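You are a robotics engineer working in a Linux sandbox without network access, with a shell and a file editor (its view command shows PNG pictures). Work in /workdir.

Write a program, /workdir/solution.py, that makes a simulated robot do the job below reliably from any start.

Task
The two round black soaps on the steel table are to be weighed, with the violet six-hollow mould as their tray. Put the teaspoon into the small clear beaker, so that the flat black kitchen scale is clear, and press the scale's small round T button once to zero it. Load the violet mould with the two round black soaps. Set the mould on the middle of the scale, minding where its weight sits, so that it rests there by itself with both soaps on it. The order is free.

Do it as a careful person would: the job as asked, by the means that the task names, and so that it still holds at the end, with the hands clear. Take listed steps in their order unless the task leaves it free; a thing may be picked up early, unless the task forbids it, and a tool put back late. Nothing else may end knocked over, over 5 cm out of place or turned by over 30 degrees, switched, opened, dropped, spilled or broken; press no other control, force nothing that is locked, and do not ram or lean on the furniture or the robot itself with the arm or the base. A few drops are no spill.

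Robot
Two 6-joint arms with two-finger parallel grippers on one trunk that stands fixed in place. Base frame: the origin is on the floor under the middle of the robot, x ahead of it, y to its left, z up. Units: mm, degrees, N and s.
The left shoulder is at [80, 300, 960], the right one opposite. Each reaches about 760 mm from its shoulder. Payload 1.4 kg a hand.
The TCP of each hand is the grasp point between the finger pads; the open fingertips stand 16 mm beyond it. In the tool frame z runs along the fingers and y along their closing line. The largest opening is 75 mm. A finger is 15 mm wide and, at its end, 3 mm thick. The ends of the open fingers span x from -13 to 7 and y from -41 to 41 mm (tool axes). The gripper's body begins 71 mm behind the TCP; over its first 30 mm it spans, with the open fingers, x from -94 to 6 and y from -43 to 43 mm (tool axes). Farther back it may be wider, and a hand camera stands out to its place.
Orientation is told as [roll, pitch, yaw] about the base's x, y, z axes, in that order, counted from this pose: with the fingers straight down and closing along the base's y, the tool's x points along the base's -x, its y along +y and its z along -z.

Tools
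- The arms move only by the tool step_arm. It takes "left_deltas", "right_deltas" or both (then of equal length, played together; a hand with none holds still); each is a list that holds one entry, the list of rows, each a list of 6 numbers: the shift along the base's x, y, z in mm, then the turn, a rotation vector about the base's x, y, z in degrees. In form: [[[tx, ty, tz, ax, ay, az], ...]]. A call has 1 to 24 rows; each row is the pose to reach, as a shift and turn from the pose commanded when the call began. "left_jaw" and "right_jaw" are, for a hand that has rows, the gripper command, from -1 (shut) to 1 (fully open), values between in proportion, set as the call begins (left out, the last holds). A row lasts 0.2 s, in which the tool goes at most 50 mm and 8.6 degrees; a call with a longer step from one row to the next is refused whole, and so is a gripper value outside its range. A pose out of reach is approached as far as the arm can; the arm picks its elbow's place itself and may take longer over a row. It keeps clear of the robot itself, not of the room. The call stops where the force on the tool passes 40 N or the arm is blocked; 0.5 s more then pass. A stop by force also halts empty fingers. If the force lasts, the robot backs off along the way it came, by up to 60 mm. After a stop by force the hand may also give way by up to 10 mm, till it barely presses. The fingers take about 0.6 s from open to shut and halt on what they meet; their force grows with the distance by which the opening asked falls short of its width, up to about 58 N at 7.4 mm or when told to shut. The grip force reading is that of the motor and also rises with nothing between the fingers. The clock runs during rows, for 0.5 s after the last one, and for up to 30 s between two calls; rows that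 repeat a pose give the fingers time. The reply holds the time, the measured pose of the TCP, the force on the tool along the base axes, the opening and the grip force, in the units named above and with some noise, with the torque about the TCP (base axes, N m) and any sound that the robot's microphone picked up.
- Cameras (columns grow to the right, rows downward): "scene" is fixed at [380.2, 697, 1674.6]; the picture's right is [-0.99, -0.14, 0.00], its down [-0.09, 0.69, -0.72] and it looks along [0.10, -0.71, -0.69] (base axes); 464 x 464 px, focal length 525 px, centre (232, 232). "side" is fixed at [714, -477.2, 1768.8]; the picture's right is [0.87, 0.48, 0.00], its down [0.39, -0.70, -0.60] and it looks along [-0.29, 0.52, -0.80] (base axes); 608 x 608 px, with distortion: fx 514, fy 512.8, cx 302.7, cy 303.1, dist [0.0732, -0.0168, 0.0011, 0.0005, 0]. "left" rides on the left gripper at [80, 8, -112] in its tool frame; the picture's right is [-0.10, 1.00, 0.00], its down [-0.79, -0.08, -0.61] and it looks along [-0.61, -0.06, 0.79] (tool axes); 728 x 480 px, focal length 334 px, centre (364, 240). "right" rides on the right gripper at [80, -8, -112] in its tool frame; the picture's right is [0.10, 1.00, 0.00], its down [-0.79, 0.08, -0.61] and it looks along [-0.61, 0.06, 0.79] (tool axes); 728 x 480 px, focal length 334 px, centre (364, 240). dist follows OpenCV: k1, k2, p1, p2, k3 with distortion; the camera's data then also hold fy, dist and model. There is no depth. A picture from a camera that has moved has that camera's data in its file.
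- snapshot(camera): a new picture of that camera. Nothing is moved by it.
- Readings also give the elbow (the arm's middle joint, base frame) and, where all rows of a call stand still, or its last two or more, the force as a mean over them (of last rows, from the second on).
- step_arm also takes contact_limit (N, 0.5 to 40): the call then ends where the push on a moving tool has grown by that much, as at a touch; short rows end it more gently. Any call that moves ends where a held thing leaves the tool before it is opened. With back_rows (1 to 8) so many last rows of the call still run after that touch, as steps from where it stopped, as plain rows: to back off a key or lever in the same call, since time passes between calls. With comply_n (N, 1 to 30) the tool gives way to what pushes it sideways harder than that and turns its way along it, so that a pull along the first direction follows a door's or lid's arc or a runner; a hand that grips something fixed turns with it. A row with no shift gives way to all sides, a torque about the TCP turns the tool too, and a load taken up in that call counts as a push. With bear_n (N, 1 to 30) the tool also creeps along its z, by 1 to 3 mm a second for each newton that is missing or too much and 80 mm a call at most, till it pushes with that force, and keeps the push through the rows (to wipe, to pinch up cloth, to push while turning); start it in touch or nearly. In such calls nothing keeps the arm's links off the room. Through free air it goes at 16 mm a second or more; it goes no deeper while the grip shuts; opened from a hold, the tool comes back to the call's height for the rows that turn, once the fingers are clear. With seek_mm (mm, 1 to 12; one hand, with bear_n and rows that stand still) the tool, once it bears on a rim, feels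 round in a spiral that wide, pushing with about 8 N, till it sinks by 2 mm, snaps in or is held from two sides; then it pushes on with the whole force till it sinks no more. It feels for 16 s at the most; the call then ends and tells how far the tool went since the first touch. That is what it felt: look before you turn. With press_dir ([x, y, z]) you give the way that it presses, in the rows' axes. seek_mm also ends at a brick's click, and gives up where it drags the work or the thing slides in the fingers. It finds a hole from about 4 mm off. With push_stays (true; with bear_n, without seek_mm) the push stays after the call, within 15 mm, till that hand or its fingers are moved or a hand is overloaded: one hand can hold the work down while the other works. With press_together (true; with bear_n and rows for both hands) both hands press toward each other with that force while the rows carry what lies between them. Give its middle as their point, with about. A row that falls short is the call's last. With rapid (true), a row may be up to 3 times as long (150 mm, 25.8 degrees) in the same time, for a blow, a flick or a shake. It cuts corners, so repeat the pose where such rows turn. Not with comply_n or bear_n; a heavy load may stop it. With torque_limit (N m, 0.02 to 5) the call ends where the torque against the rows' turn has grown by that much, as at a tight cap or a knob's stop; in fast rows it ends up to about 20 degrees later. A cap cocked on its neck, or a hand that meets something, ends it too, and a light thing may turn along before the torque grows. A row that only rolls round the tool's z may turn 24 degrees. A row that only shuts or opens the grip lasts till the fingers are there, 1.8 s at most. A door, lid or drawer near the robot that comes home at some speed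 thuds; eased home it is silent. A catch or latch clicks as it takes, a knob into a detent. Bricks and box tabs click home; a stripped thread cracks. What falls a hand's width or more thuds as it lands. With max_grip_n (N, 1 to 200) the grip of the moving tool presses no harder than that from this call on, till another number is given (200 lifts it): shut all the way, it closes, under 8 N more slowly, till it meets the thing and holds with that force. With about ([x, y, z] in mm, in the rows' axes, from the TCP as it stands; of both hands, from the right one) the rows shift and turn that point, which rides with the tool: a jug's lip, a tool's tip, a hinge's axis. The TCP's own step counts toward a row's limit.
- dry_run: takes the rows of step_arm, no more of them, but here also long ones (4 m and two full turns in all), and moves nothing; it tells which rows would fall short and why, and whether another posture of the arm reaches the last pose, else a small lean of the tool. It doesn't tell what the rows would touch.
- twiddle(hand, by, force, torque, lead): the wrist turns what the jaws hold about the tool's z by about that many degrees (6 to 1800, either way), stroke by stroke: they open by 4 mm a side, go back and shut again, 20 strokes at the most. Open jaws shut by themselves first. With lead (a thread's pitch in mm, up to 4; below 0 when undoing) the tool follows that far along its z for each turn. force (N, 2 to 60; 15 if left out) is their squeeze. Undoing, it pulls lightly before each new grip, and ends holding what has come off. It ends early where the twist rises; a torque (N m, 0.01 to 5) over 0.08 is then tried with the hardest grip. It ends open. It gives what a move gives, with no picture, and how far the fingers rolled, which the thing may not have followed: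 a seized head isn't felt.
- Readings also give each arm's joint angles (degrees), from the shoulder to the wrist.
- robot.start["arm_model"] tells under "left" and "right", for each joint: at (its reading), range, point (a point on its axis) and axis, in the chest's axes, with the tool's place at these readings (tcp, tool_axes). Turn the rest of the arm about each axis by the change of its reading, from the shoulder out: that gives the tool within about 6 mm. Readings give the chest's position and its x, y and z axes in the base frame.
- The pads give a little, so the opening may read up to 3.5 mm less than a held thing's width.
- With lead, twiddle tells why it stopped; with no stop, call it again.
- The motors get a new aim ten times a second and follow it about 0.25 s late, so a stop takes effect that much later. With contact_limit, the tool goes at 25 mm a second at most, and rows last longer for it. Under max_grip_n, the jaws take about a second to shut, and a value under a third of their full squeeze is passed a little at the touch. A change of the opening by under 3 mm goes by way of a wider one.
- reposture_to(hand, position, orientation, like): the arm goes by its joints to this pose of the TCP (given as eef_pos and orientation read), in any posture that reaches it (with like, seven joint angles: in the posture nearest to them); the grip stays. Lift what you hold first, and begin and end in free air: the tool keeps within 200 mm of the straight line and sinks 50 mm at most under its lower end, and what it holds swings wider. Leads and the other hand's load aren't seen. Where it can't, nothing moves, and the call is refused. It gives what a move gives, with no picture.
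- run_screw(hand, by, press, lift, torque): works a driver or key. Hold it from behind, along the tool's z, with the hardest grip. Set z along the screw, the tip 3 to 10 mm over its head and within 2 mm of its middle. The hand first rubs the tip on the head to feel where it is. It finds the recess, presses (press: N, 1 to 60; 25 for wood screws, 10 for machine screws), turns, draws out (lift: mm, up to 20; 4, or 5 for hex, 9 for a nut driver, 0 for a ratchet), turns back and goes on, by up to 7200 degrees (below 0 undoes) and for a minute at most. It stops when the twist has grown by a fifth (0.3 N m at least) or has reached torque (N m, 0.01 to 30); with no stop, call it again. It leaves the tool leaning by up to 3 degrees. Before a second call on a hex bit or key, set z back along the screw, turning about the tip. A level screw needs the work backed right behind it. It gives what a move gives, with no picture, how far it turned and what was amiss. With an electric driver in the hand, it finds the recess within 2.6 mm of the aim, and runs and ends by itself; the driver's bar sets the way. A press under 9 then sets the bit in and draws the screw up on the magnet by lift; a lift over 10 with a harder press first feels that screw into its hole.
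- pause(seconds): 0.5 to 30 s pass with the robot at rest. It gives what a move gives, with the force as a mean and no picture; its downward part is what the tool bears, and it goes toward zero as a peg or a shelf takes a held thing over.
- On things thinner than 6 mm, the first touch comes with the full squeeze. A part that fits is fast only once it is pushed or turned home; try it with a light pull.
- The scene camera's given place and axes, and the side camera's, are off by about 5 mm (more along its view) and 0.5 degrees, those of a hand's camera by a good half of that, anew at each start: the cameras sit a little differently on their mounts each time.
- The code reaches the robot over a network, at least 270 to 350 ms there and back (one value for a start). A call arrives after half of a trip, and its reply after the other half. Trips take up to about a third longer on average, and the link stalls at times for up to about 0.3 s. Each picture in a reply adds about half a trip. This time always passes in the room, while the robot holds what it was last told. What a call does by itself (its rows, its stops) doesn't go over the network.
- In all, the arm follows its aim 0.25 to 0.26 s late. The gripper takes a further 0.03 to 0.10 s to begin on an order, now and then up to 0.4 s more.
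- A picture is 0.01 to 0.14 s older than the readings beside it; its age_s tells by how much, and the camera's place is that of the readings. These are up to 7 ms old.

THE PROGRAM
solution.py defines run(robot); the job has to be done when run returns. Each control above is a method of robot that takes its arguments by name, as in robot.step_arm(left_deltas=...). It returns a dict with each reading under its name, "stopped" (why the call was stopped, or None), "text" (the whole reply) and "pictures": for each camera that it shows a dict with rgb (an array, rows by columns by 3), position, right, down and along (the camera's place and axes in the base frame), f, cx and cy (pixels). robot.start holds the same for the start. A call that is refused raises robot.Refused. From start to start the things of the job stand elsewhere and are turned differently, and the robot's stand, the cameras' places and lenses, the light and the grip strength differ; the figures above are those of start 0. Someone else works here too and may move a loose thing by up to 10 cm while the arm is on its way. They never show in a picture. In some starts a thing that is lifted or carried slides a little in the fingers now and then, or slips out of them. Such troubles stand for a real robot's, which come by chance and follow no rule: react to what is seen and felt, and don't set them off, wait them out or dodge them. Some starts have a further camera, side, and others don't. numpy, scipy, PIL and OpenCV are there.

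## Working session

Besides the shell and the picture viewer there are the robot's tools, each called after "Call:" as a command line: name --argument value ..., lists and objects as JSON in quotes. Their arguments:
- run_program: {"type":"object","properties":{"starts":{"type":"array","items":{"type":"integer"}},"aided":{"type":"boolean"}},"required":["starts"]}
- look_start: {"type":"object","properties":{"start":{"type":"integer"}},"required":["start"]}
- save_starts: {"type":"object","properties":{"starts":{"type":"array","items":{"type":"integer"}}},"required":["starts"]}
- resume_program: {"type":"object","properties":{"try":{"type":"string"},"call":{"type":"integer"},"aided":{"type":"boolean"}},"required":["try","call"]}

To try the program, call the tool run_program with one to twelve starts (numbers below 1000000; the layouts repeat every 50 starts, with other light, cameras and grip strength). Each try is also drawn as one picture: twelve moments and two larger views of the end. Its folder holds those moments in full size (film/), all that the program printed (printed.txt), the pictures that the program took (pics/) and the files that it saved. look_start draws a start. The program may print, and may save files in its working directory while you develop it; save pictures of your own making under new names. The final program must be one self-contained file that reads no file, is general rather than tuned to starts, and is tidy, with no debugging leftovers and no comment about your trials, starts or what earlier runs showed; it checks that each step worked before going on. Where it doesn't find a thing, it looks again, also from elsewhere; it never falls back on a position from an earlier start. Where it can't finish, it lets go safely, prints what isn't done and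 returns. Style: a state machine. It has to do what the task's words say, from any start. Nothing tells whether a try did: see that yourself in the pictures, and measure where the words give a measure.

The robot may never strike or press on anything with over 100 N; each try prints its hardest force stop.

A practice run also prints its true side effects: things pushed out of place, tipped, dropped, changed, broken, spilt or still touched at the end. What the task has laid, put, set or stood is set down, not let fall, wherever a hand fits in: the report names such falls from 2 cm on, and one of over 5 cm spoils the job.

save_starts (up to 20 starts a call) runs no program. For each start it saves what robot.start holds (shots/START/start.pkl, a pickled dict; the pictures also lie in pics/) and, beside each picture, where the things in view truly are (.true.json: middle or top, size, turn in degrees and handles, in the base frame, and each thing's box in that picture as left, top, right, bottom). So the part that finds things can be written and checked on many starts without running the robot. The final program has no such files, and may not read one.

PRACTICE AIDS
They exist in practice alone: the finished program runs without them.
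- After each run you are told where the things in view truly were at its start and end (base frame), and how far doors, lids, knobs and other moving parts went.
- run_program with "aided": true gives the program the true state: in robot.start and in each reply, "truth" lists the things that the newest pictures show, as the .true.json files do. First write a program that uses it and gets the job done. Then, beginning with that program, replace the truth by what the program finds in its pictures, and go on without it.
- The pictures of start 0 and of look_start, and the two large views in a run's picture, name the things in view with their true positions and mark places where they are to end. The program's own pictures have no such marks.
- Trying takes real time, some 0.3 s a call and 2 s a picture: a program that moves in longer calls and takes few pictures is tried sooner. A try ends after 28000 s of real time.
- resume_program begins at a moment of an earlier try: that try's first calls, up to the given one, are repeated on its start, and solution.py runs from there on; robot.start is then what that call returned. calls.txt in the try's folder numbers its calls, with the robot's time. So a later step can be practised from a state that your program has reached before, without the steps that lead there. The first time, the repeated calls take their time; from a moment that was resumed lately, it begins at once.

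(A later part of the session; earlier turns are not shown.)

Call:
run_program --starts '[135,139,148,155,120,122]' --aided true

```text
start 135: the program ran to its end; ended at 1186 s after 649 calls; force stops 0; side effects: none; picture: runs/028_start135/film.png
truly, at the start (base frame, mm): teaspoon middle [528.0, 124.0, 925.0], turned 0.0 degrees; lab beaker middle [428.0, 364.0, 947.0], turned 16.0 degrees; kitchen scale tare button middle [434.0, 95.0, 919.0], slid to -0.0 (shut 0.0, open 2.0); round charcoal soap middle [430.0, -280.0, 912.0], turned -90.0 degrees; left violet soap mould middle [470.0, -80.0, 915.0], turned 0.0 degrees; round charcoal soap middle [550.0, -280.0, 912.0], turned -90.0 degrees; kitchen scale pan top [538.0, 150.0, 918.0], turned -90.0 degrees; kitchen scale middle [520.0, 150.0, 909.0], turned -90.0 degrees
truly, at the end (base frame, mm): teaspoon middle [526.0, 150.0, 926.0], turned 153.0 degrees; lab beaker middle [428.0, 364.0, 947.0], turned 16.0 degrees; kitchen scale tare button middle [434.0, 95.0, 919.0], slid to -0.0 (shut 0.0, open 2.0); round charcoal soap middle [430.0, -280.0, 912.0], turned -90.0 degrees; left violet soap mould middle [470.0, -80.0, 915.0], turned 0.0 degrees; round charcoal soap middle [550.0, -280.0, 912.0], turned -90.0 degrees; kitchen scale pan top [538.0, 150.0, 918.0], turned -90.0 degrees; kitchen scale middle [520.0, 150.0, 909.0], turned -90.0 degrees; jug of lye solution middle [790.0, 350.0, 972.0], turned 110.0 degrees
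truly, parts that move: kitchen scale tare button slides from 0 (shut) to 2 (open) mm: -0 at the start, -0 to -0 on the way, -0 at the end

start 139: the program ran to its end; ended at 424 s after 233 calls; force stops 0; side effects: none; picture: runs/028_start139/film.png
truly, at the start (base frame, mm): teaspoon middle [608.0, 86.0, 925.0], turned -21.0 degrees; lab beaker middle [521.0, 355.0, 947.0], turned -33.0 degrees; kitchen scale tare button middle [484.0, 45.0, 919.0], slid to -0.0 (shut 0.0, open 2.0); round charcoal soap middle [480.0, -330.0, 912.0], turned -90.0 degrees; left violet soap mould middle [520.0, -130.0, 915.0], turned 0.0 degrees; round charcoal soap middle [600.0, -330.0, 912.0], turned -90.0 degrees; kitchen scale pan top [588.0, 100.0, 918.0], turned -90.0 degrees; kitchen scale middle [570.0, 100.0, 909.0], turned -90.0 degrees
truly, at the end (base frame, mm): teaspoon middle [578.0, 101.0, 925.0], turned -103.0 degrees; lab beaker middle [521.0, 355.0, 947.0], turned -33.0 degrees; kitchen scale tare button middle [484.0, 45.0, 919.0], slid to -0.0 (shut 0.0, open 2.0); round charcoal soap middle [480.0, -330.0, 912.0], turned -90.0 degrees; left violet soap mould middle [520.0, -130.0, 915.0], turned 0.0 degrees; round charcoal soap middle [600.0, -330.0, 912.0], turned -90.0 degrees; kitchen scale pan top [588.0, 100.0, 918.0], turned -90.0 degrees; kitchen scale middle [570.0, 100.0, 909.0], turned -90.0 degrees; jug of lye solution middle [840.0, 300.0, 972.0], turned 110.0 degrees
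truly, parts that move: kitchen scale tare button slides from 0 (shut) to 2 (open) mm: -0 at the start, -0 to -0 on the way, -0 at the end

start 148: the program ran to its end; ended at 1193 s after 650 calls; force stops 0; side effects: none; picture: runs/028_start148/film.png
truly, at the start (base frame, mm): teaspoon middle [521.0, 97.0, 925.0], turned 12.0 degrees; lab beaker middle [459.0, 334.0, 947.0], turned -6.0 degrees; kitchen scale tare button middle [434.0, 45.0, 919.0], slid to -0.0 (shut 0.0, open 2.0); round charcoal soap middle [430.0, -330.0, 912.0], turned -90.0 degrees; left violet soap mould middle [470.0, -130.0, 915.0], turned 0.0 degrees; round charcoal soap middle [550.0, -330.0, 912.0], turned -90.0 degrees; kitchen scale pan top [538.0, 100.0, 918.0], turned -90.0 degrees; kitchen scale middle [520.0, 100.0, 909.0], turned -90.0 degrees; splash goggles middle [716.0, 491.0, 919.0], turned -87.0 degrees
truly, at the end (base frame, mm): teaspoon middle [537.0, 113.0, 925.0], turned 133.0 degrees; lab beaker middle [459.0, 334.0, 947.0], turned -6.0 degrees; kitchen scale tare button middle [434.0, 45.0, 919.0], slid to -0.0 (shut 0.0, open 2.0); round charcoal soap middle [430.0, -330.0, 912.0], turned -90.0 degrees; left violet soap mould middle [470.0, -130.0, 915.0], turned 0.0 degrees; round charcoal soap middle [550.0, -330.0, 912.0], turned -90.0 degrees; kitchen scale pan top [538.0, 100.0, 918.0], turned -90.0 degrees; kitchen scale middle [520.0, 100.0, 909.0], turned -90.0 degrees; jug of lye solution middle [790.0, 300.0, 972.0], turned 110.0 degrees
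truly, parts that move: kitchen scale tare button slides from 0 (shut) to 2 (open) mm: -0 at the start, -0 to -0 on the way, -0 at the end; blender's run key slides from 0 (shut) to 2 (open) mm: -0 at the start, -0 to -0 on the way, -0 at the end

start 155: the program ran to its end; ended at 276 s after 159 calls; force stops 0; side effects: none; picture: runs/028_start155/film.png
truly, at the start (base frame, mm): teaspoon middle [553.0, 180.0, 925.0], turned -28.0 degrees; lab beaker middle [473.0, 423.0, 947.0], turned -124.0 degrees; kitchen scale tare button middle [484.0, 95.0, 919.0], slid to -0.0 (shut 0.0, open 2.0); round charcoal soap middle [480.0, -280.0, 912.0], turned -90.0 degrees; left violet soap mould middle [520.0, -80.0, 915.0], turned 0.0 degrees; round charcoal soap middle [600.0, -280.0, 912.0], turned -90.0 degrees; kitchen scale pan top [588.0, 150.0, 918.0], turned -90.0 degrees; kitchen scale middle [570.0, 150.0, 909.0], turned -90.0 degrees
truly, at the end (base frame, mm): teaspoon middle [585.0, 149.0, 925.0], turned -105.0 degrees; lab beaker middle [473.0, 423.0, 947.0], turned -124.0 degrees; kitchen scale tare button middle [484.0, 95.0, 919.0], slid to -0.0 (shut 0.0, open 2.0); round charcoal soap middle [480.0, -280.0, 912.0], turned -90.0 degrees; left violet soap mould middle [520.0, -80.0, 915.0], turned 0.0 degrees; round charcoal soap middle [600.0, -280.0, 912.0], turned -90.0 degrees; kitchen scale pan top [588.0, 150.0, 918.0], turned -90.0 degrees; kitchen scale middle [570.0, 150.0, 909.0], turned -90.0 degrees; jug of lye solution middle [840.0, 350.0, 972.0], turned 110.0 degrees
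truly, parts that move: kitchen scale tare button slides from 0 (shut) to 2 (open) mm: -0 at the start, -0 to -0 on the way, -0 at the end

start 120: the program ran to its end; ended at 1220 s after 671 calls; force stops 0; side effects: none; picture: runs/028_start120/film.png
truly, at the start (base frame, mm): teaspoon middle [573.0, 127.0, 925.0], turned -15.0 degrees; lab beaker middle [578.0, 315.0, 947.0], turned -8.0 degrees; kitchen scale tare button middle [484.0, 45.0, 919.0], slid to -0.0 (shut 0.0, open 2.0); round charcoal soap middle [480.0, -330.0, 912.0], turned -90.0 degrees; left violet soap mould middle [520.0, -130.0, 915.0], turned 0.0 degrees; round charcoal soap middle [600.0, -330.0, 912.0], turned -90.0 degrees; kitchen scale pan top [588.0, 100.0, 918.0], turned -90.0 degrees; kitchen scale middle [570.0, 100.0, 909.0], turned -90.0 degrees
truly, at the end (base frame, mm): teaspoon middle [573.0, 100.0, 925.0], turned 87.0 degrees; lab beaker middle [578.0, 315.0, 947.0], turned -8.0 degrees; kitchen scale tare button middle [484.0, 45.0, 919.0], slid to -0.0 (shut 0.0, open 2.0); round charcoal soap middle [480.0, -330.0, 912.0], turned -90.0 degrees; left violet soap mould middle [520.0, -130.0, 915.0], turned 0.0 degrees; round charcoal soap middle [600.0, -330.0, 912.0], turned -90.0 degrees; kitchen scale pan top [588.0, 100.0, 918.0], turned -90.0 degrees; kitchen scale middle [570.0, 100.0, 909.0], turned -90.0 degrees; jug of lye solution middle [840.0, 300.0, 972.0], turned 110.0 degrees
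truly, parts that move: kitchen scale tare button slides from 0 (shut) to 2 (open) mm: -0 at the start, -0 to -0 on the way, -0 at the end; blender's run key slides from 0 (shut) to 2 (open) mm: -0 at the start, -0 to -0 on the way, -0 at the end

start 122: the program ran to its end; ended at 1219 s after 661 calls; force stops 0; side effects: none; picture: runs/028_start122/film.png
truly, at the start (base frame, mm): teaspoon middle [514.0, 190.0, 925.0], turned -22.0 degrees; lab beaker middle [536.0, 343.0, 947.0], turned 94.0 degrees; kitchen scale tare button middle [484.0, 95.0, 919.0], slid to -0.0 (shut 0.0, open 2.0); round charcoal soap middle [480.0, -280.0, 912.0], turned -90.0 degrees; left violet soap mould middle [520.0, -80.0, 915.0], turned 0.0 degrees; round charcoal soap middle [600.0, -280.0, 912.0], turned -90.0 degrees; kitchen scale pan top [588.0, 150.0, 918.0], turned -90.0 degrees; kitchen scale middle [570.0, 150.0, 909.0], turned -90.0 degrees
truly, at the end (base frame, mm): teaspoon middle [581.0, 152.0, 925.0], turned 121.0 degrees; lab beaker middle [536.0, 343.0, 947.0], turned 94.0 degrees; kitchen scale tare button middle [485.0, 95.0, 919.0], slid to -0.0 (shut 0.0, open 2.0); round charcoal soap middle [480.0, -280.0, 912.0], turned -90.0 degrees; left violet soap mould middle [520.0, -80.0, 915.0], turned 0.0 degrees; round charcoal soap middle [600.0, -280.0, 912.0], turned -90.0 degrees; kitchen scale pan top [589.0, 150.0, 918.0], turned -90.0 degrees; kitchen scale middle [571.0, 150.0, 909.0], turned -90.0 degrees; jug of lye solution middle [840.0, 350.0, 972.0], turned 110.0 degrees
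truly, parts that move: kitchen scale tare button slides from 0 (shut) to 2 (open) mm: -0 at the start, -0 to 0.8 on the way, -0 at the end; blender's run key slides from 0 (shut) to 2 (open) mm: -0 at the start, -0 to -0 on the way, -0 at the end
```

```bash
cd /workdir; for d in runs/028_start*; do echo $d; cat $d/res.txt; done; wc -l src/*.py
```

```text
runs/028_start120
0 -20 0 20 -20 was 0 w 2.5 2.5 e -0.2 mv [3.2, -1.9, -0.7, -2.1] off [-4.  3.  1.] dyaw 12 tilt 72 
0.7 -20 0 50 20 was 13 w 1.9 1.9 e -2.8 mv [-1.2, -1.3, 1.3, -1.1] off [-4. -5.  2.] dyaw -11 tilt 67 
1.2 -20 0 50 -20 was 18 w 2.0 2.0 e -7.1 mv [-0.5, -1.9, 0.7, -1.2] off [-11.   2.   2.] dyaw 11 tilt 72 
0 -40 0 30 20 was 5 w 0.1 0.1 e -0.7 mv [0.8, -1.6, -1.4, 0.8] off [ -4. -10. -39.] dyaw -27 tilt 18 
0.7 -20 0 40 -20 was 18 w 5.0 5.0 e -3.8 mv [0.3, -3.4, 0.1, -1.6] off [-14.  -1.  -1.] dyaw 6 tilt 20 
1.2 -30 0 50 20 was 0 w 1.8 1.8 e -5.7 mv [0.8, -1.4, 0.5, -0.7] off [-7. -3.  1.] dyaw -11 tilt 67 
0 -20 0 50 -20 was 18 w 2.5 2.5 e 0.3 mv [0.7, -1.6, -0.6, 1.4] off [-10.   2.  -1.] dyaw 12 tilt 72 
0.7 -30 0 40 20 was 5 w 2.1 2.1 e -4.3 mv [1.0, -1.5, 0.4, -0.8] off [-15.  -6.   1.] dyaw -11 tilt 66 
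1.2 -30 0 40 20 was 18 w 5.6 2.2 e -7.6 mv [0.7, -1.7, -0.5, -0.0] off [-11.  -1.  -4.] dyaw -9 tilt 67 
0 -30 0 40 -20 was 18 w 2.0 1.9 e -0.4 mv [0.4, -1.9, 0.1, -1.3] off [-13.   3.   2.] dyaw 11 tilt 71 
0.7 -30 0 40 20 was 13 w 2.1 2.1 e -4.4 mv [-0.1, -1.3, -0.9, -1.7] off [-16.  -5.   2.] dyaw -12 tilt 67 
1.2 -30 0 40 -20 was 18 w 6.6 6.6 e -7.6 mv [-0.9, -1.6, -0.1, -1.7] off [-1. -1. -1.] dyaw 2 tilt 4 
0 -30 0 50 10 was 5 w 6.0 6.0 e -0.8 mv [-1.4, -0.4, 0.4, -0.9] off [-16.  -1.  -1.] dyaw -1 tilt 5 
0.7 -20 0 50 20 was 5 w 1.9 1.9 e -4.6 mv [1.5, -1.9, 0.1, 0.6] off [-15.  -3.   1.] dyaw -11 tilt 66 
1.2 -30 0 30 -10 was 5 w 2.3 2.3 e -3.8 mv [-0.3, -1.2, 0.0, -0.7] off [-12.   2.   5.] dyaw 11 tilt 82 
0 -30 0 30 -20 was 13 w 6.2 6.2 e -1.4 mv [-0.3, -2.2, -0.1, -0.5] off [-5. -1. -2.] dyaw 1 tilt 12 
0.7 -30 0 50 -20 was 13 w 5.7 5.7 e -3.1 mv [0.4, -2.0, 0.8, -1.5] off [-13.  -0.  -0.] dyaw 3 tilt 5 
1.2 -30 0 30 -20 was 0 w 1.8 2.0 e -7.9 mv [-0.9, -2.4, 0.2, -1.4] off [-15.   3.   2.] dyaw 12 tilt 72 
0 -40 0 20 10 was 13 w 2.5 2.3 e -0.3 mv [0.1, -1.7, 0.1, -0.6] off [-11.  -4.   2.] dyaw -10 tilt 77 
0.7 -20 0 30 -20 was 5 w 4.9 2.0 e -4.8 mv [-0.7, -2.5, 0.0, -1.5] off [-18.   2.   0.] dyaw 8 tilt 70 
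1.2 -30 0 50 10 was 18 w 6.3 6.3 e -4.6 mv [0.2, -0.3, -1.4, -1.2] off [-13.   0.  -1.] dyaw 0 tilt 16 
0 -30 0 50 10 was 18 w 6.3 6.3 e 1.6 mv [0.4, -1.2, 0.2, -0.9] off [-8. -0.  0.] dyaw 1 tilt 16 
0.7 -40 0 40 -10 was 18 w 6.5 1.4 e -2.9 mv [0.6, -0.7, -0.6, -0.9] off [-6.  2. -1.] dyaw 11 tilt 82 
1.2 -20 0 30 -20 was 18 w 2.0 2.0 e -7.8 mv [0.9, -1.3, 0.9, -1.1] off [-3.  2.  2.] dyaw 11 tilt 73 
0 -40 0 10 -20 was 13 w 0.0 0.0 e -1.0 mv [0.7, -2.5, 0.8, -1.5] off [  2.  -3. -36.] dyaw 2 tilt 0 
0.7 -30 0 40 -10 was 0 w 6.6 6.6 e -3.6 mv [0.7, -1.6, -0.6, -0.9] off [-1.  2.  1.] dyaw 2 tilt 4 
1.2 -30 0 10 -20 was 5 w 2.1 2.1 e -6.9 mv [2.2, -2.3, 3.1, -0.8] off [-1.  5.  2.] dyaw 12 tilt 69 
0 -30 0 10 -20 was 13 w 6.8 6.8 e 0.1 mv [0.4, -2.2, 0.1, -1.2] off [ 1.  1. -1.] dyaw 0 tilt 14 
0.7 -20 180 10 -20 was 13 w 6.1 6.1 e -4.3 mv [0.1, -2.5, 0.0, -0.2] off [-0.  1. -2.] dyaw 1 tilt 14 
1.2 -30 0 10 -20 was 13 w 2.0 2.0 e -8.1 mv [0.1, -2.4, 5.3, 2.4] off [-2.  6. -1.] dyaw 12 tilt 68 
runs/028_start122
0 -30 0 30 10 was 0 w 6.7 6.3 e -0.7 mv [-0.6, -0.9, -0.1, -1.2] off [-4. -1. -4.] dyaw -1 tilt 6 
0.7 -30 0 40 -20 was 5 w 2.2 2.2 e -4.7 mv [0.2, -1.5, -0.4, -1.0] off [-13.   3.  -0.] dyaw 12 tilt 72 
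1.2 -20 0 20 -10 was 0 w 5.7 5.7 e -4.3 mv [-0.5, -1.4, 0.7, -1.0] off [-4. -1. -1.] dyaw 4 tilt 19 
0 -20 0 20 -10 was 13 w 5.9 5.9 e 0.2 mv [1.2, -1.3, -0.4, -1.5] off [-7.  1. -3.] dyaw 0 tilt 6 
0.7 -40 0 50 -20 was 13 w 6.0 6.0 e -6.3 mv [0.7, -1.9, -0.4, -1.2] off [-4. -1. -4.] dyaw 1 tilt 11 
1.2 -30 0 50 20 was 13 w 6.9 6.9 e -5.7 mv [-1.0, -2.9, 2.0, -1.5] off [ 1.  0. -0.] dyaw 1 tilt 9 
0 -20 0 40 -20 was 18 w 2.0 2.1 e -0.9 mv [1.9, -1.5, -0.6, -2.2] off [-5.  2. -2.] dyaw 8 tilt 73 
  x the spoon is not where it was
1.2 -30 0 10 -20 was 13 w 0.0 0.0 e -11.3 mv [3.5, -1.3, -2.5, -5.2] off [  4.  -0. -34.] dyaw 3 tilt 13 
0 -20 0 10 -20 was 13 w 6.2 6.2 e -0.0 mv [0.4, -1.9, 1.8, -1.7] off [ 1.  1. -2.] dyaw 0 tilt 12 
0.7 -40 0 10 -20 was 18 w 1.4 1.4 e -5.8 mv [0.6, -1.5, 2.0, 2.6] off [-2.  3. -3.] dyaw 11 tilt 69 
1.2 -30 0 40 10 was 3 w 6.5 6.5 e -5.2 mv [-1.2, -1.5, -1.4, -0.9] off [-3.  0. -1.] dyaw -1 tilt 1 
0 -30 0 50 -10 was 0 w 6.0 6.0 e -2.4 mv [1.5, -0.8, -0.3, -0.8] off [-5.  1. -2.] dyaw 2 tilt 2 
0.7 -40 0 20 -10 was 0 w 7.1 7.1 e -2.1 mv [0.0, -1.8, -0.3, -0.9] off [-2.  1. -1.] dyaw 1 tilt 1 
1.2 -30 0 20 -20 was 0 w 1.8 1.8 e -8.2 mv [-0.0, -2.2, 4.4, 0.1] off [-5.  4.  0.] dyaw 12 tilt 69 
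0 -30 180 10 -20 was 13 w 1.7 1.7 e -1.2 mv [0.2, -2.7, 4.9, 3.1] off [ 1.  4. -3.] dyaw 13 tilt 67 
0.7 -20 180 50 10 was 18 w 6.0 6.0 e 0.3 mv [0.1, -0.8, 0.9, -0.8] off [4. 1. 1.] dyaw 1 tilt 17 
1.2 -20 180 20 -20 was 18 w 4.7 2.1 e -7.4 mv [-0.3, -2.9, 2.5, -0.0] off [-2.  5.  1.] dyaw 12 tilt 70 
0 -20 180 50 20 was 13 w 2.3 2.3 e 0.8 mv [-1.0, -2.2, 0.1, -1.6] off [ 4. -3.  3.] dyaw -13 tilt 67 
0.7 -30 180 40 10 was 18 w 6.7 6.7 e -1.1 mv [0.6, -0.8, -1.2, -0.9] off [4. 2. 1.] dyaw 2 tilt 18 
1.2 -20 180 30 -20 was 5 w 1.9 1.7 e -7.8 mv [0.6, -1.8, -0.2, -0.9] off [3. 5. 4.] dyaw 12 tilt 71 
0 -40 180 40 -20 was 13 w 0.0 0.0 e -1.6 mv [-0.4, -1.7, -0.5, -3.3] off [  7.  -5. -26.] dyaw 4 tilt 5 
0.7 -30 180 50 -20 was 5 w 1.6 1.6 e -4.9 mv [-1.4, -1.2, 1.1, 0.3] off [5. 4. 1.] dyaw 12 tilt 71 
1.2 -40 180 30 -20 was 13 w 0.6 0.6 e -7.7 mv [2.1, -1.6, -1.1, -2.8] off [  8.  -7. -34.] dyaw 8 tilt 18 
0 -30 180 30 -20 was 18 w 1.7 1.7 e -1.6 mv [-1.5, -2.6, -0.3, -1.6] off [2. 4. 4.] dyaw 12 tilt 72 
0.7 -30 180 30 20 was 18 w 0.0 0.0 e -4.3 mv [1.2, -1.5, 0.5, 4.3] off [ 24.   6. -54.] dyaw -4 tilt 13 
1.2 -30 180 50 10 was 13 w 1.8 1.8 e -5.2 mv [-2.3, -1.1, 1.2, -0.8] off [ 6. -3.  3.] dyaw -11 tilt 76 
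0 -30 180 50 -20 was 13 w 6.8 6.8 e -1.0 mv [-0.6, -1.3, 0.2, -2.1] off [ 4.  1. -0.] dyaw -0 tilt 13 
0.7 -30 180 50 -20 was 13 w 6.6 6.6 e -4.9 mv [0.2, -1.5, 0.7, -1.9] off [4. 2. 0.] dyaw 2 tilt 12 
1.2 -30 180 30 -20 was 13 w 6.4 6.4 e -6.6 mv [0.6, -2.5, 1.1, -1.7] off [1. 3. 1.] dyaw 2 tilt 12 
runs/028_start135
0 -30 0 30 20 was 0 w 1.7 1.7 e 0.2 mv [1.0, -0.6, 0.6, -0.5] off [-9. -2. -0.] dyaw -12 tilt 67 
0.7 -30 0 20 10 was 18 w 6.6 6.6 e -1.6 mv [-0.1, -0.8, -0.6, -1.0] off [-8. -1. -1.] dyaw 2 tilt 17 
1.2 -30 0 50 20 was 18 w 6.1 6.1 e -6.4 mv [0.6, -1.9, 0.3, -1.5] off [-16.  -2.  -1.] dyaw -1 tilt 14 
0 -30 0 30 -20 was 18 w 2.0 2.0 e -0.6 mv [1.2, -1.7, -0.2, -1.6] off [-7.  5.  1.] dyaw 11 tilt 71 
0.7 -40 0 40 -20 was 13 w 0.1 0.1 e -5.4 mv [0.5, -1.2, 1.3, -2.5] off [ -1.  -2. -31.] dyaw 10 tilt 5 
  x the spoon is not where it was
0 -30 180 30 -10 was 18 w 5.8 5.8 e -0.5 mv [-1.0, -1.4, 2.2, -0.3] off [-1.  6. -1.] dyaw 7 tilt 24 
  x the left arm was stopped: stopped in row 1 (left hand): the held thing left the tool; the commanded pose is now the measured one
0.7 -30 180 40 -20 was 176 w 2.0 2.0 e -6.8 mv [1.2, -1.6, -1.0, -2.8] off [2. 3. 6.] dyaw -8 tilt 107 
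1.2 -30 180 20 -20 was 176 w 2.1 2.1 e -7.6 mv [0.4, -2.1, -0.5, -1.3] off [4. 2. 5.] dyaw -8 tilt 107 
0 -30 180 50 20 was 176 w 1.9 1.9 e -0.5 mv [-0.8, -0.8, -0.1, -3.1] off [6. 2. 6.] dyaw 8 tilt 112 
0.7 -30 180 20 -20 was 176 w 7.1 7.1 e -4.7 mv [1.0, -1.7, -0.2, -1.5] off [5. 3. 0.] dyaw -4 tilt 175 
1.2 -40 180 50 20 was 176 w 1.6 1.6 e -6.0 mv [0.7, -1.7, 1.3, -1.6] off [2. 5. 3.] dyaw 9 tilt 111 
0 -30 180 50 -20 was 176 w 2.0 2.0 e -1.1 mv [1.7, -1.8, -0.8, -2.3] off [3. 3. 4.] dyaw -9 tilt 108 
0.7 -20 180 40 -20 was 176 w 2.1 2.1 e -4.7 mv [0.6, -1.4, 4.7, 1.8] off [ 1.  0. -2.] dyaw -8 tilt 108 
1.2 -30 0 30 -10 was 176 w 6.6 6.6 e -4.2 mv [-0.4, -1.0, -0.6, -0.3] off [-1.  5. -0.] dyaw -2 tilt 177 
0 -30 0 30 -20 was 176 w 1.9 1.9 e -0.1 mv [2.6, -0.9, 0.9, -2.7] off [-1.  3.  2.] dyaw -8 tilt 108 
0.7 -20 0 10 -20 was 176 w 2.3 2.3 e -4.3 mv [0.5, -2.0, 0.9, -2.4] off [1. 4. 3.] dyaw -8 tilt 108 
1.2 -30 180 20 -20 was 176 w 0.3 0.3 e -7.1 mv [2.6, -1.8, 0.6, -0.1] off [  8.  -5. -35.] dyaw 27 tilt 176 
0 -40 180 50 -20 was 176 w 7.9 7.9 e -1.3 mv [2.3, -1.3, -1.7, -2.3] off [7. 2. 1.] dyaw -4 tilt 175 
  x the left arm was stopped: stopped in row 8 (left hand): the held thing left the tool; the commanded pose is now the measured one
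0.7 -30 0 40 -20 was 176 w 6.6 6.6 e -6.1 mv [0.4, -1.5, -0.3, -1.8] off [-6.  3. -0.] dyaw -3 tilt 178 
1.2 -40 0 30 -20 was 176 w 2.1 2.1 e -7.4 mv [0.3, -1.8, -0.3, -2.5] off [-0.  4.  7.] dyaw -8 tilt 107 
0 -40 180 40 -20 was 176 w 2.4 2.4 e -1.8 mv [0.8, -1.7, 0.1, -2.7] off [2. 4. 6.] dyaw -10 tilt 108 
0.7 -30 180 50 10 was 176 w 7.1 7.1 e -2.9 mv [-4.6, -1.4, 1.0, -0.5] off [7. 4. 2.] dyaw 2 tilt 176 
1.2 -30 180 40 -20 was 176 w 7.2 7.2 e -8.6 mv [0.4, -1.9, 0.3, -1.6] off [6. 3. 2.] dyaw -3 tilt 179 
0 -40 180 30 -20 was 176 w 7.8 7.8 e -1.5 mv [0.7, -2.1, 0.2, -1.2] off [3. 6. 0.] dyaw -3 tilt 176 
0.7 -20 180 50 -10 was 176 w 6.5 6.5 e -3.9 mv [1.5, -0.8, 0.4, -1.1] off [ 4.  5. -0.] dyaw -0 tilt 173 
1.2 -30 180 20 -20 was 176 w 1.8 1.8 e -8.2 mv [-0.1, -1.8, 0.7, -2.7] off [3. 4. 6.] dyaw -8 tilt 108 
0 -30 180 40 -20 was 176 w 2.0 2.0 e -1.7 mv [2.5, -0.5, -0.5, -3.8] off [2. 3. 4.] dyaw -7 tilt 108 
0.7 -20 180 10 -20 was 176 w 1.8 1.8 e -5.2 mv [0.2, -1.8, 1.0, -2.2] off [4. 3. 2.] dyaw -8 tilt 108 
1.2 -30 180 50 10 was 176 w 6.9 6.9 e -2.9 mv [0.0, -0.8, 0.1, -1.1] off [7. 2. 1.] dyaw 1 tilt 169 
runs/028_start139
  x the spoon is not where it was
0.7 -20 0 50 20 was 0 w 2.2 2.2 e -4.5 mv [-0.9, -1.2, 0.4, -1.6] off [-13.  -7.   2.] dyaw -11 tilt 69 
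1.2 -30 0 20 20 was 18 w 2.3 2.3 e -7.7 mv [0.7, -2.3, 0.8, -0.9] off [-19. -11.   1.] dyaw -12 tilt 67 
  x the left hand does not reach that far
  x the left hand does not reach that far
1.2 -30 0 10 20 was 18 w 6.9 6.9 e -10.3 mv [1.4, -1.3, -1.6, -2.2] off [  1. -10.  -2.] dyaw -2 tilt 17 
0 -20 0 10 20 was 18 w 6.2 6.2 e -0.7 mv [-0.1, -2.0, 1.2, -0.9] off [ 0. -9. -3.] dyaw 0 tilt 19 
0.7 -30 0 50 20 was 18 w 6.3 6.3 e -7.2 mv [1.4, -2.0, -0.4, -1.9] off [ 0. -9. -0.] dyaw -2 tilt 17 
1.2 -20 0 50 20 was 18 w 1.7 1.7 e -9.0 mv [3.0, -1.1, -0.3, -1.2] off [ -1. -12.   2.] dyaw -12 tilt 65 
0 -20 0 30 20 was 18 w 6.1 6.1 e -0.3 mv [-0.2, -1.6, 2.9, -1.4] off [-0. -9. -1.] dyaw -0 tilt 19 
0.7 -20 0 40 20 was 18 w 6.1 6.1 e -5.9 mv [-0.5, -1.8, 0.5, -1.8] off [ 0. -9. -0.] dyaw -1 tilt 18 
runs/028_start148
0 -40 0 40 10 was 0 w 7.0 7.0 e 0.2 mv [0.5, -1.1, -1.2, -0.8] off [-4.  1.  0.] dyaw -2 tilt 1 
0.7 -40 0 20 -10 was 0 w 6.9 6.9 e -3.0 mv [0.6, -0.7, -0.5, -1.0] off [-1.  2.  0.] dyaw 2 tilt 5 
1.2 -40 0 10 -20 was 0 w 0.3 0.3 e -7.0 mv [1.1, -1.8, 1.0, -1.6] off [  2.   0. -33.] dyaw 4 tilt 13 
0 -30 0 20 -20 was 13 w 6.3 6.3 e -1.9 mv [-0.4, -2.0, -0.1, -0.9] off [ 2.  1. -1.] dyaw -0 tilt 12 
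0.7 -40 0 20 -20 was 13 w 0.0 0.0 e -6.0 mv [1.5, -1.7, 4.3, 5.0] off [  6.  -3. -51.] dyaw 12 tilt 18 
1.2 -20 180 30 -20 was 18 w 2.0 2.0 e -7.5 mv [-0.2, -2.4, 1.1, -1.3] off [3. 5. 5.] dyaw 11 tilt 71 
0 -30 180 40 -20 was 13 w 6.5 6.5 e -1.1 mv [1.2, -2.0, 0.2, -1.2] off [5. 1. 2.] dyaw -1 tilt 12 
0.7 -30 180 50 -10 was 13 w 6.6 6.6 e -2.5 mv [0.9, -1.0, 0.3, -0.5] off [ 4. -2.  2.] dyaw 0 tilt 12 
1.2 -30 180 30 -20 was 13 w 1.7 1.7 e -7.4 mv [0.4, -1.4, 1.5, -0.5] off [2. 4. 3.] dyaw 11 tilt 71 
0 -40 180 50 20 was 13 w 0.1 0.1 e 0.2 mv [-0.4, -1.6, 0.6, -2.5] off [  9.   0. -22.] dyaw -6 tilt 18 
0.7 -30 180 30 -20 was 18 w 1.5 1.5 e -4.4 mv [-0.2, -1.8, 1.6, -1.5] off [5. 5. 4.] dyaw 13 tilt 71 
1.2 -20 180 20 -10 was 13 w 6.5 6.5 e -3.8 mv [-1.9, -1.6, -0.6, -0.9] off [3. 0. 1.] dyaw -1 tilt 11 
0 -40 180 50 -20 was 13 w 0.1 0.1 e -1.7 mv [1.4, -1.8, -0.3, -1.1] off [  7.  -3. -28.] dyaw 2 tilt 0 
0.7 -30 180 30 -20 was 0 w 1.7 1.7 e -5.1 mv [0.8, -1.7, -0.0, -1.6] off [4. 4. 4.] dyaw 12 tilt 71 
1.2 -20 180 20 -10 was 13 w 6.6 6.6 e -3.7 mv [-0.1, -1.7, -0.4, -0.8] off [2. 0. 1.] dyaw -1 tilt 12 
0 -30 180 50 -10 was 13 w 6.8 6.8 e -1.2 mv [0.0, -0.8, 0.2, -0.2] off [ 4. -1.  1.] dyaw -1 tilt 12 
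0.7 -30 180 50 -20 was 13 w 6.3 6.3 e -5.2 mv [0.8, -1.8, 0.7, -0.9] off [3. 0. 1.] dyaw 2 tilt 10 
1.2 -20 180 40 20 was 13 w 1.8 1.8 e -7.4 mv [0.4, -1.7, -0.6, -1.2] off [ 4. -6.  4.] dyaw -12 tilt 67 
0 -20 180 40 -20 was 18 w 2.0 2.0 e -4.0 mv [-0.7, -2.7, 1.3, -0.6] off [5. 3. 2.] dyaw 13 tilt 70 
0.7 -20 180 30 -20 was 13 w 6.4 6.4 e -5.0 mv [-0.3, -1.9, 0.6, -1.9] off [ 4.  1. -1.] dyaw 2 tilt 12 
1.2 -30 180 30 -10 was 13 w 6.7 6.7 e -4.0 mv [-0.3, -0.8, 0.1, -0.2] off [2. 1. 0.] dyaw 1 tilt 12 
0 -40 180 30 -20 was 13 w 7.0 7.1 e -0.8 mv [0.5, -1.9, 0.1, -1.3] off [ 4.  1. -1.] dyaw 1 tilt 14 
0.7 -30 180 50 -20 was 13 w 1.7 1.7 e -6.6 mv [3.2, -1.7, 2.5, 3.2] off [ 7.  3. -5.] dyaw 12 tilt 69 
1.2 -20 180 20 -20 was 18 w 1.8 1.8 e -8.9 mv [0.6, -1.8, 2.4, -1.5] off [6. 5. 3.] dyaw 13 tilt 70 
0 -30 180 30 10 was 0 w 6.7 6.7 e -1.2 mv [-3.2, -1.6, -0.5, 0.0] off [ 4. -3.  0.] dyaw -3 tilt 5 
0.7 -40 180 40 20 was 5 w 0.0 0.0 e -4.1 mv [0.5, -1.5, -1.5, -1.7] off [  7.   2. -31.] dyaw -6 tilt 5 
1.2 -20 180 40 10 was 5 w 6.1 6.1 e -4.3 mv [-1.5, -2.1, -0.9, -0.6] off [ 5. -3.  0.] dyaw -2 tilt 1 
0 -30 180 40 20 was 0 w 1.7 1.7 e -1.1 mv [0.7, -1.2, -2.0, -1.0] off [ 3. -6.  2.] dyaw -12 tilt 67 
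0.7 -20 180 40 -10 was 18 w 1.9 1.9 e -2.1 mv [0.5, -0.8, -0.5, -0.8] off [4. 4. 5.] dyaw 11 tilt 81 
1.2 -30 180 40 10 was 13 w 1.6 1.6 e -3.7 mv [-1.0, -1.1, -0.2, -1.2] off [ 5. -6.  5.] dyaw -10 tilt 77 
runs/028_start155
0 -40 0 20 10 was 0 w 6.9 6.9 e -0.5 mv [-0.1, -0.5, -0.0, -1.1] off [-17.  -5.  -1.] dyaw -1 tilt 1 
  x the spoon is not where it was
1.2 -40 0 30 20 was 0 w 1.9 1.9 e -7.0 mv [1.1, -2.1, 1.8, -0.5] off [-17. -11.   1.] dyaw -12 tilt 65 
0 -30 0 30 20 was 13 w 2.2 2.2 e -1.5 mv [0.1, -2.0, 0.8, -1.4] off [-18. -12.   3.] dyaw -11 tilt 67 
0.7 -30 0 20 20 was 18 w 6.5 6.5 e -5.2 mv [2.9, -0.9, -0.8, -2.4] off [ -9. -12.   0.] dyaw -3 tilt 10 
1.2 -30 0 50 20 was 5 w 0.2 0.2 e -12.4 mv [2.2, -1.3, 0.2, -3.9] off [ -6. -20. -30.] dyaw -5 tilt 0 
0 -30 0 20 20 was 0 w 1.8 1.8 e 0.3 mv [0.4, -1.9, 4.7, -0.4] off [ -5. -20.  -1.] dyaw -11 tilt 66 
  349 src/a_core.py
  286 src/b_view.py
  111 src/c_room.py
   88 src/d_things.py
  220 src/e_world.py
  233 src/f_plans.py
  438 src/g_job.py
 1725 total
```

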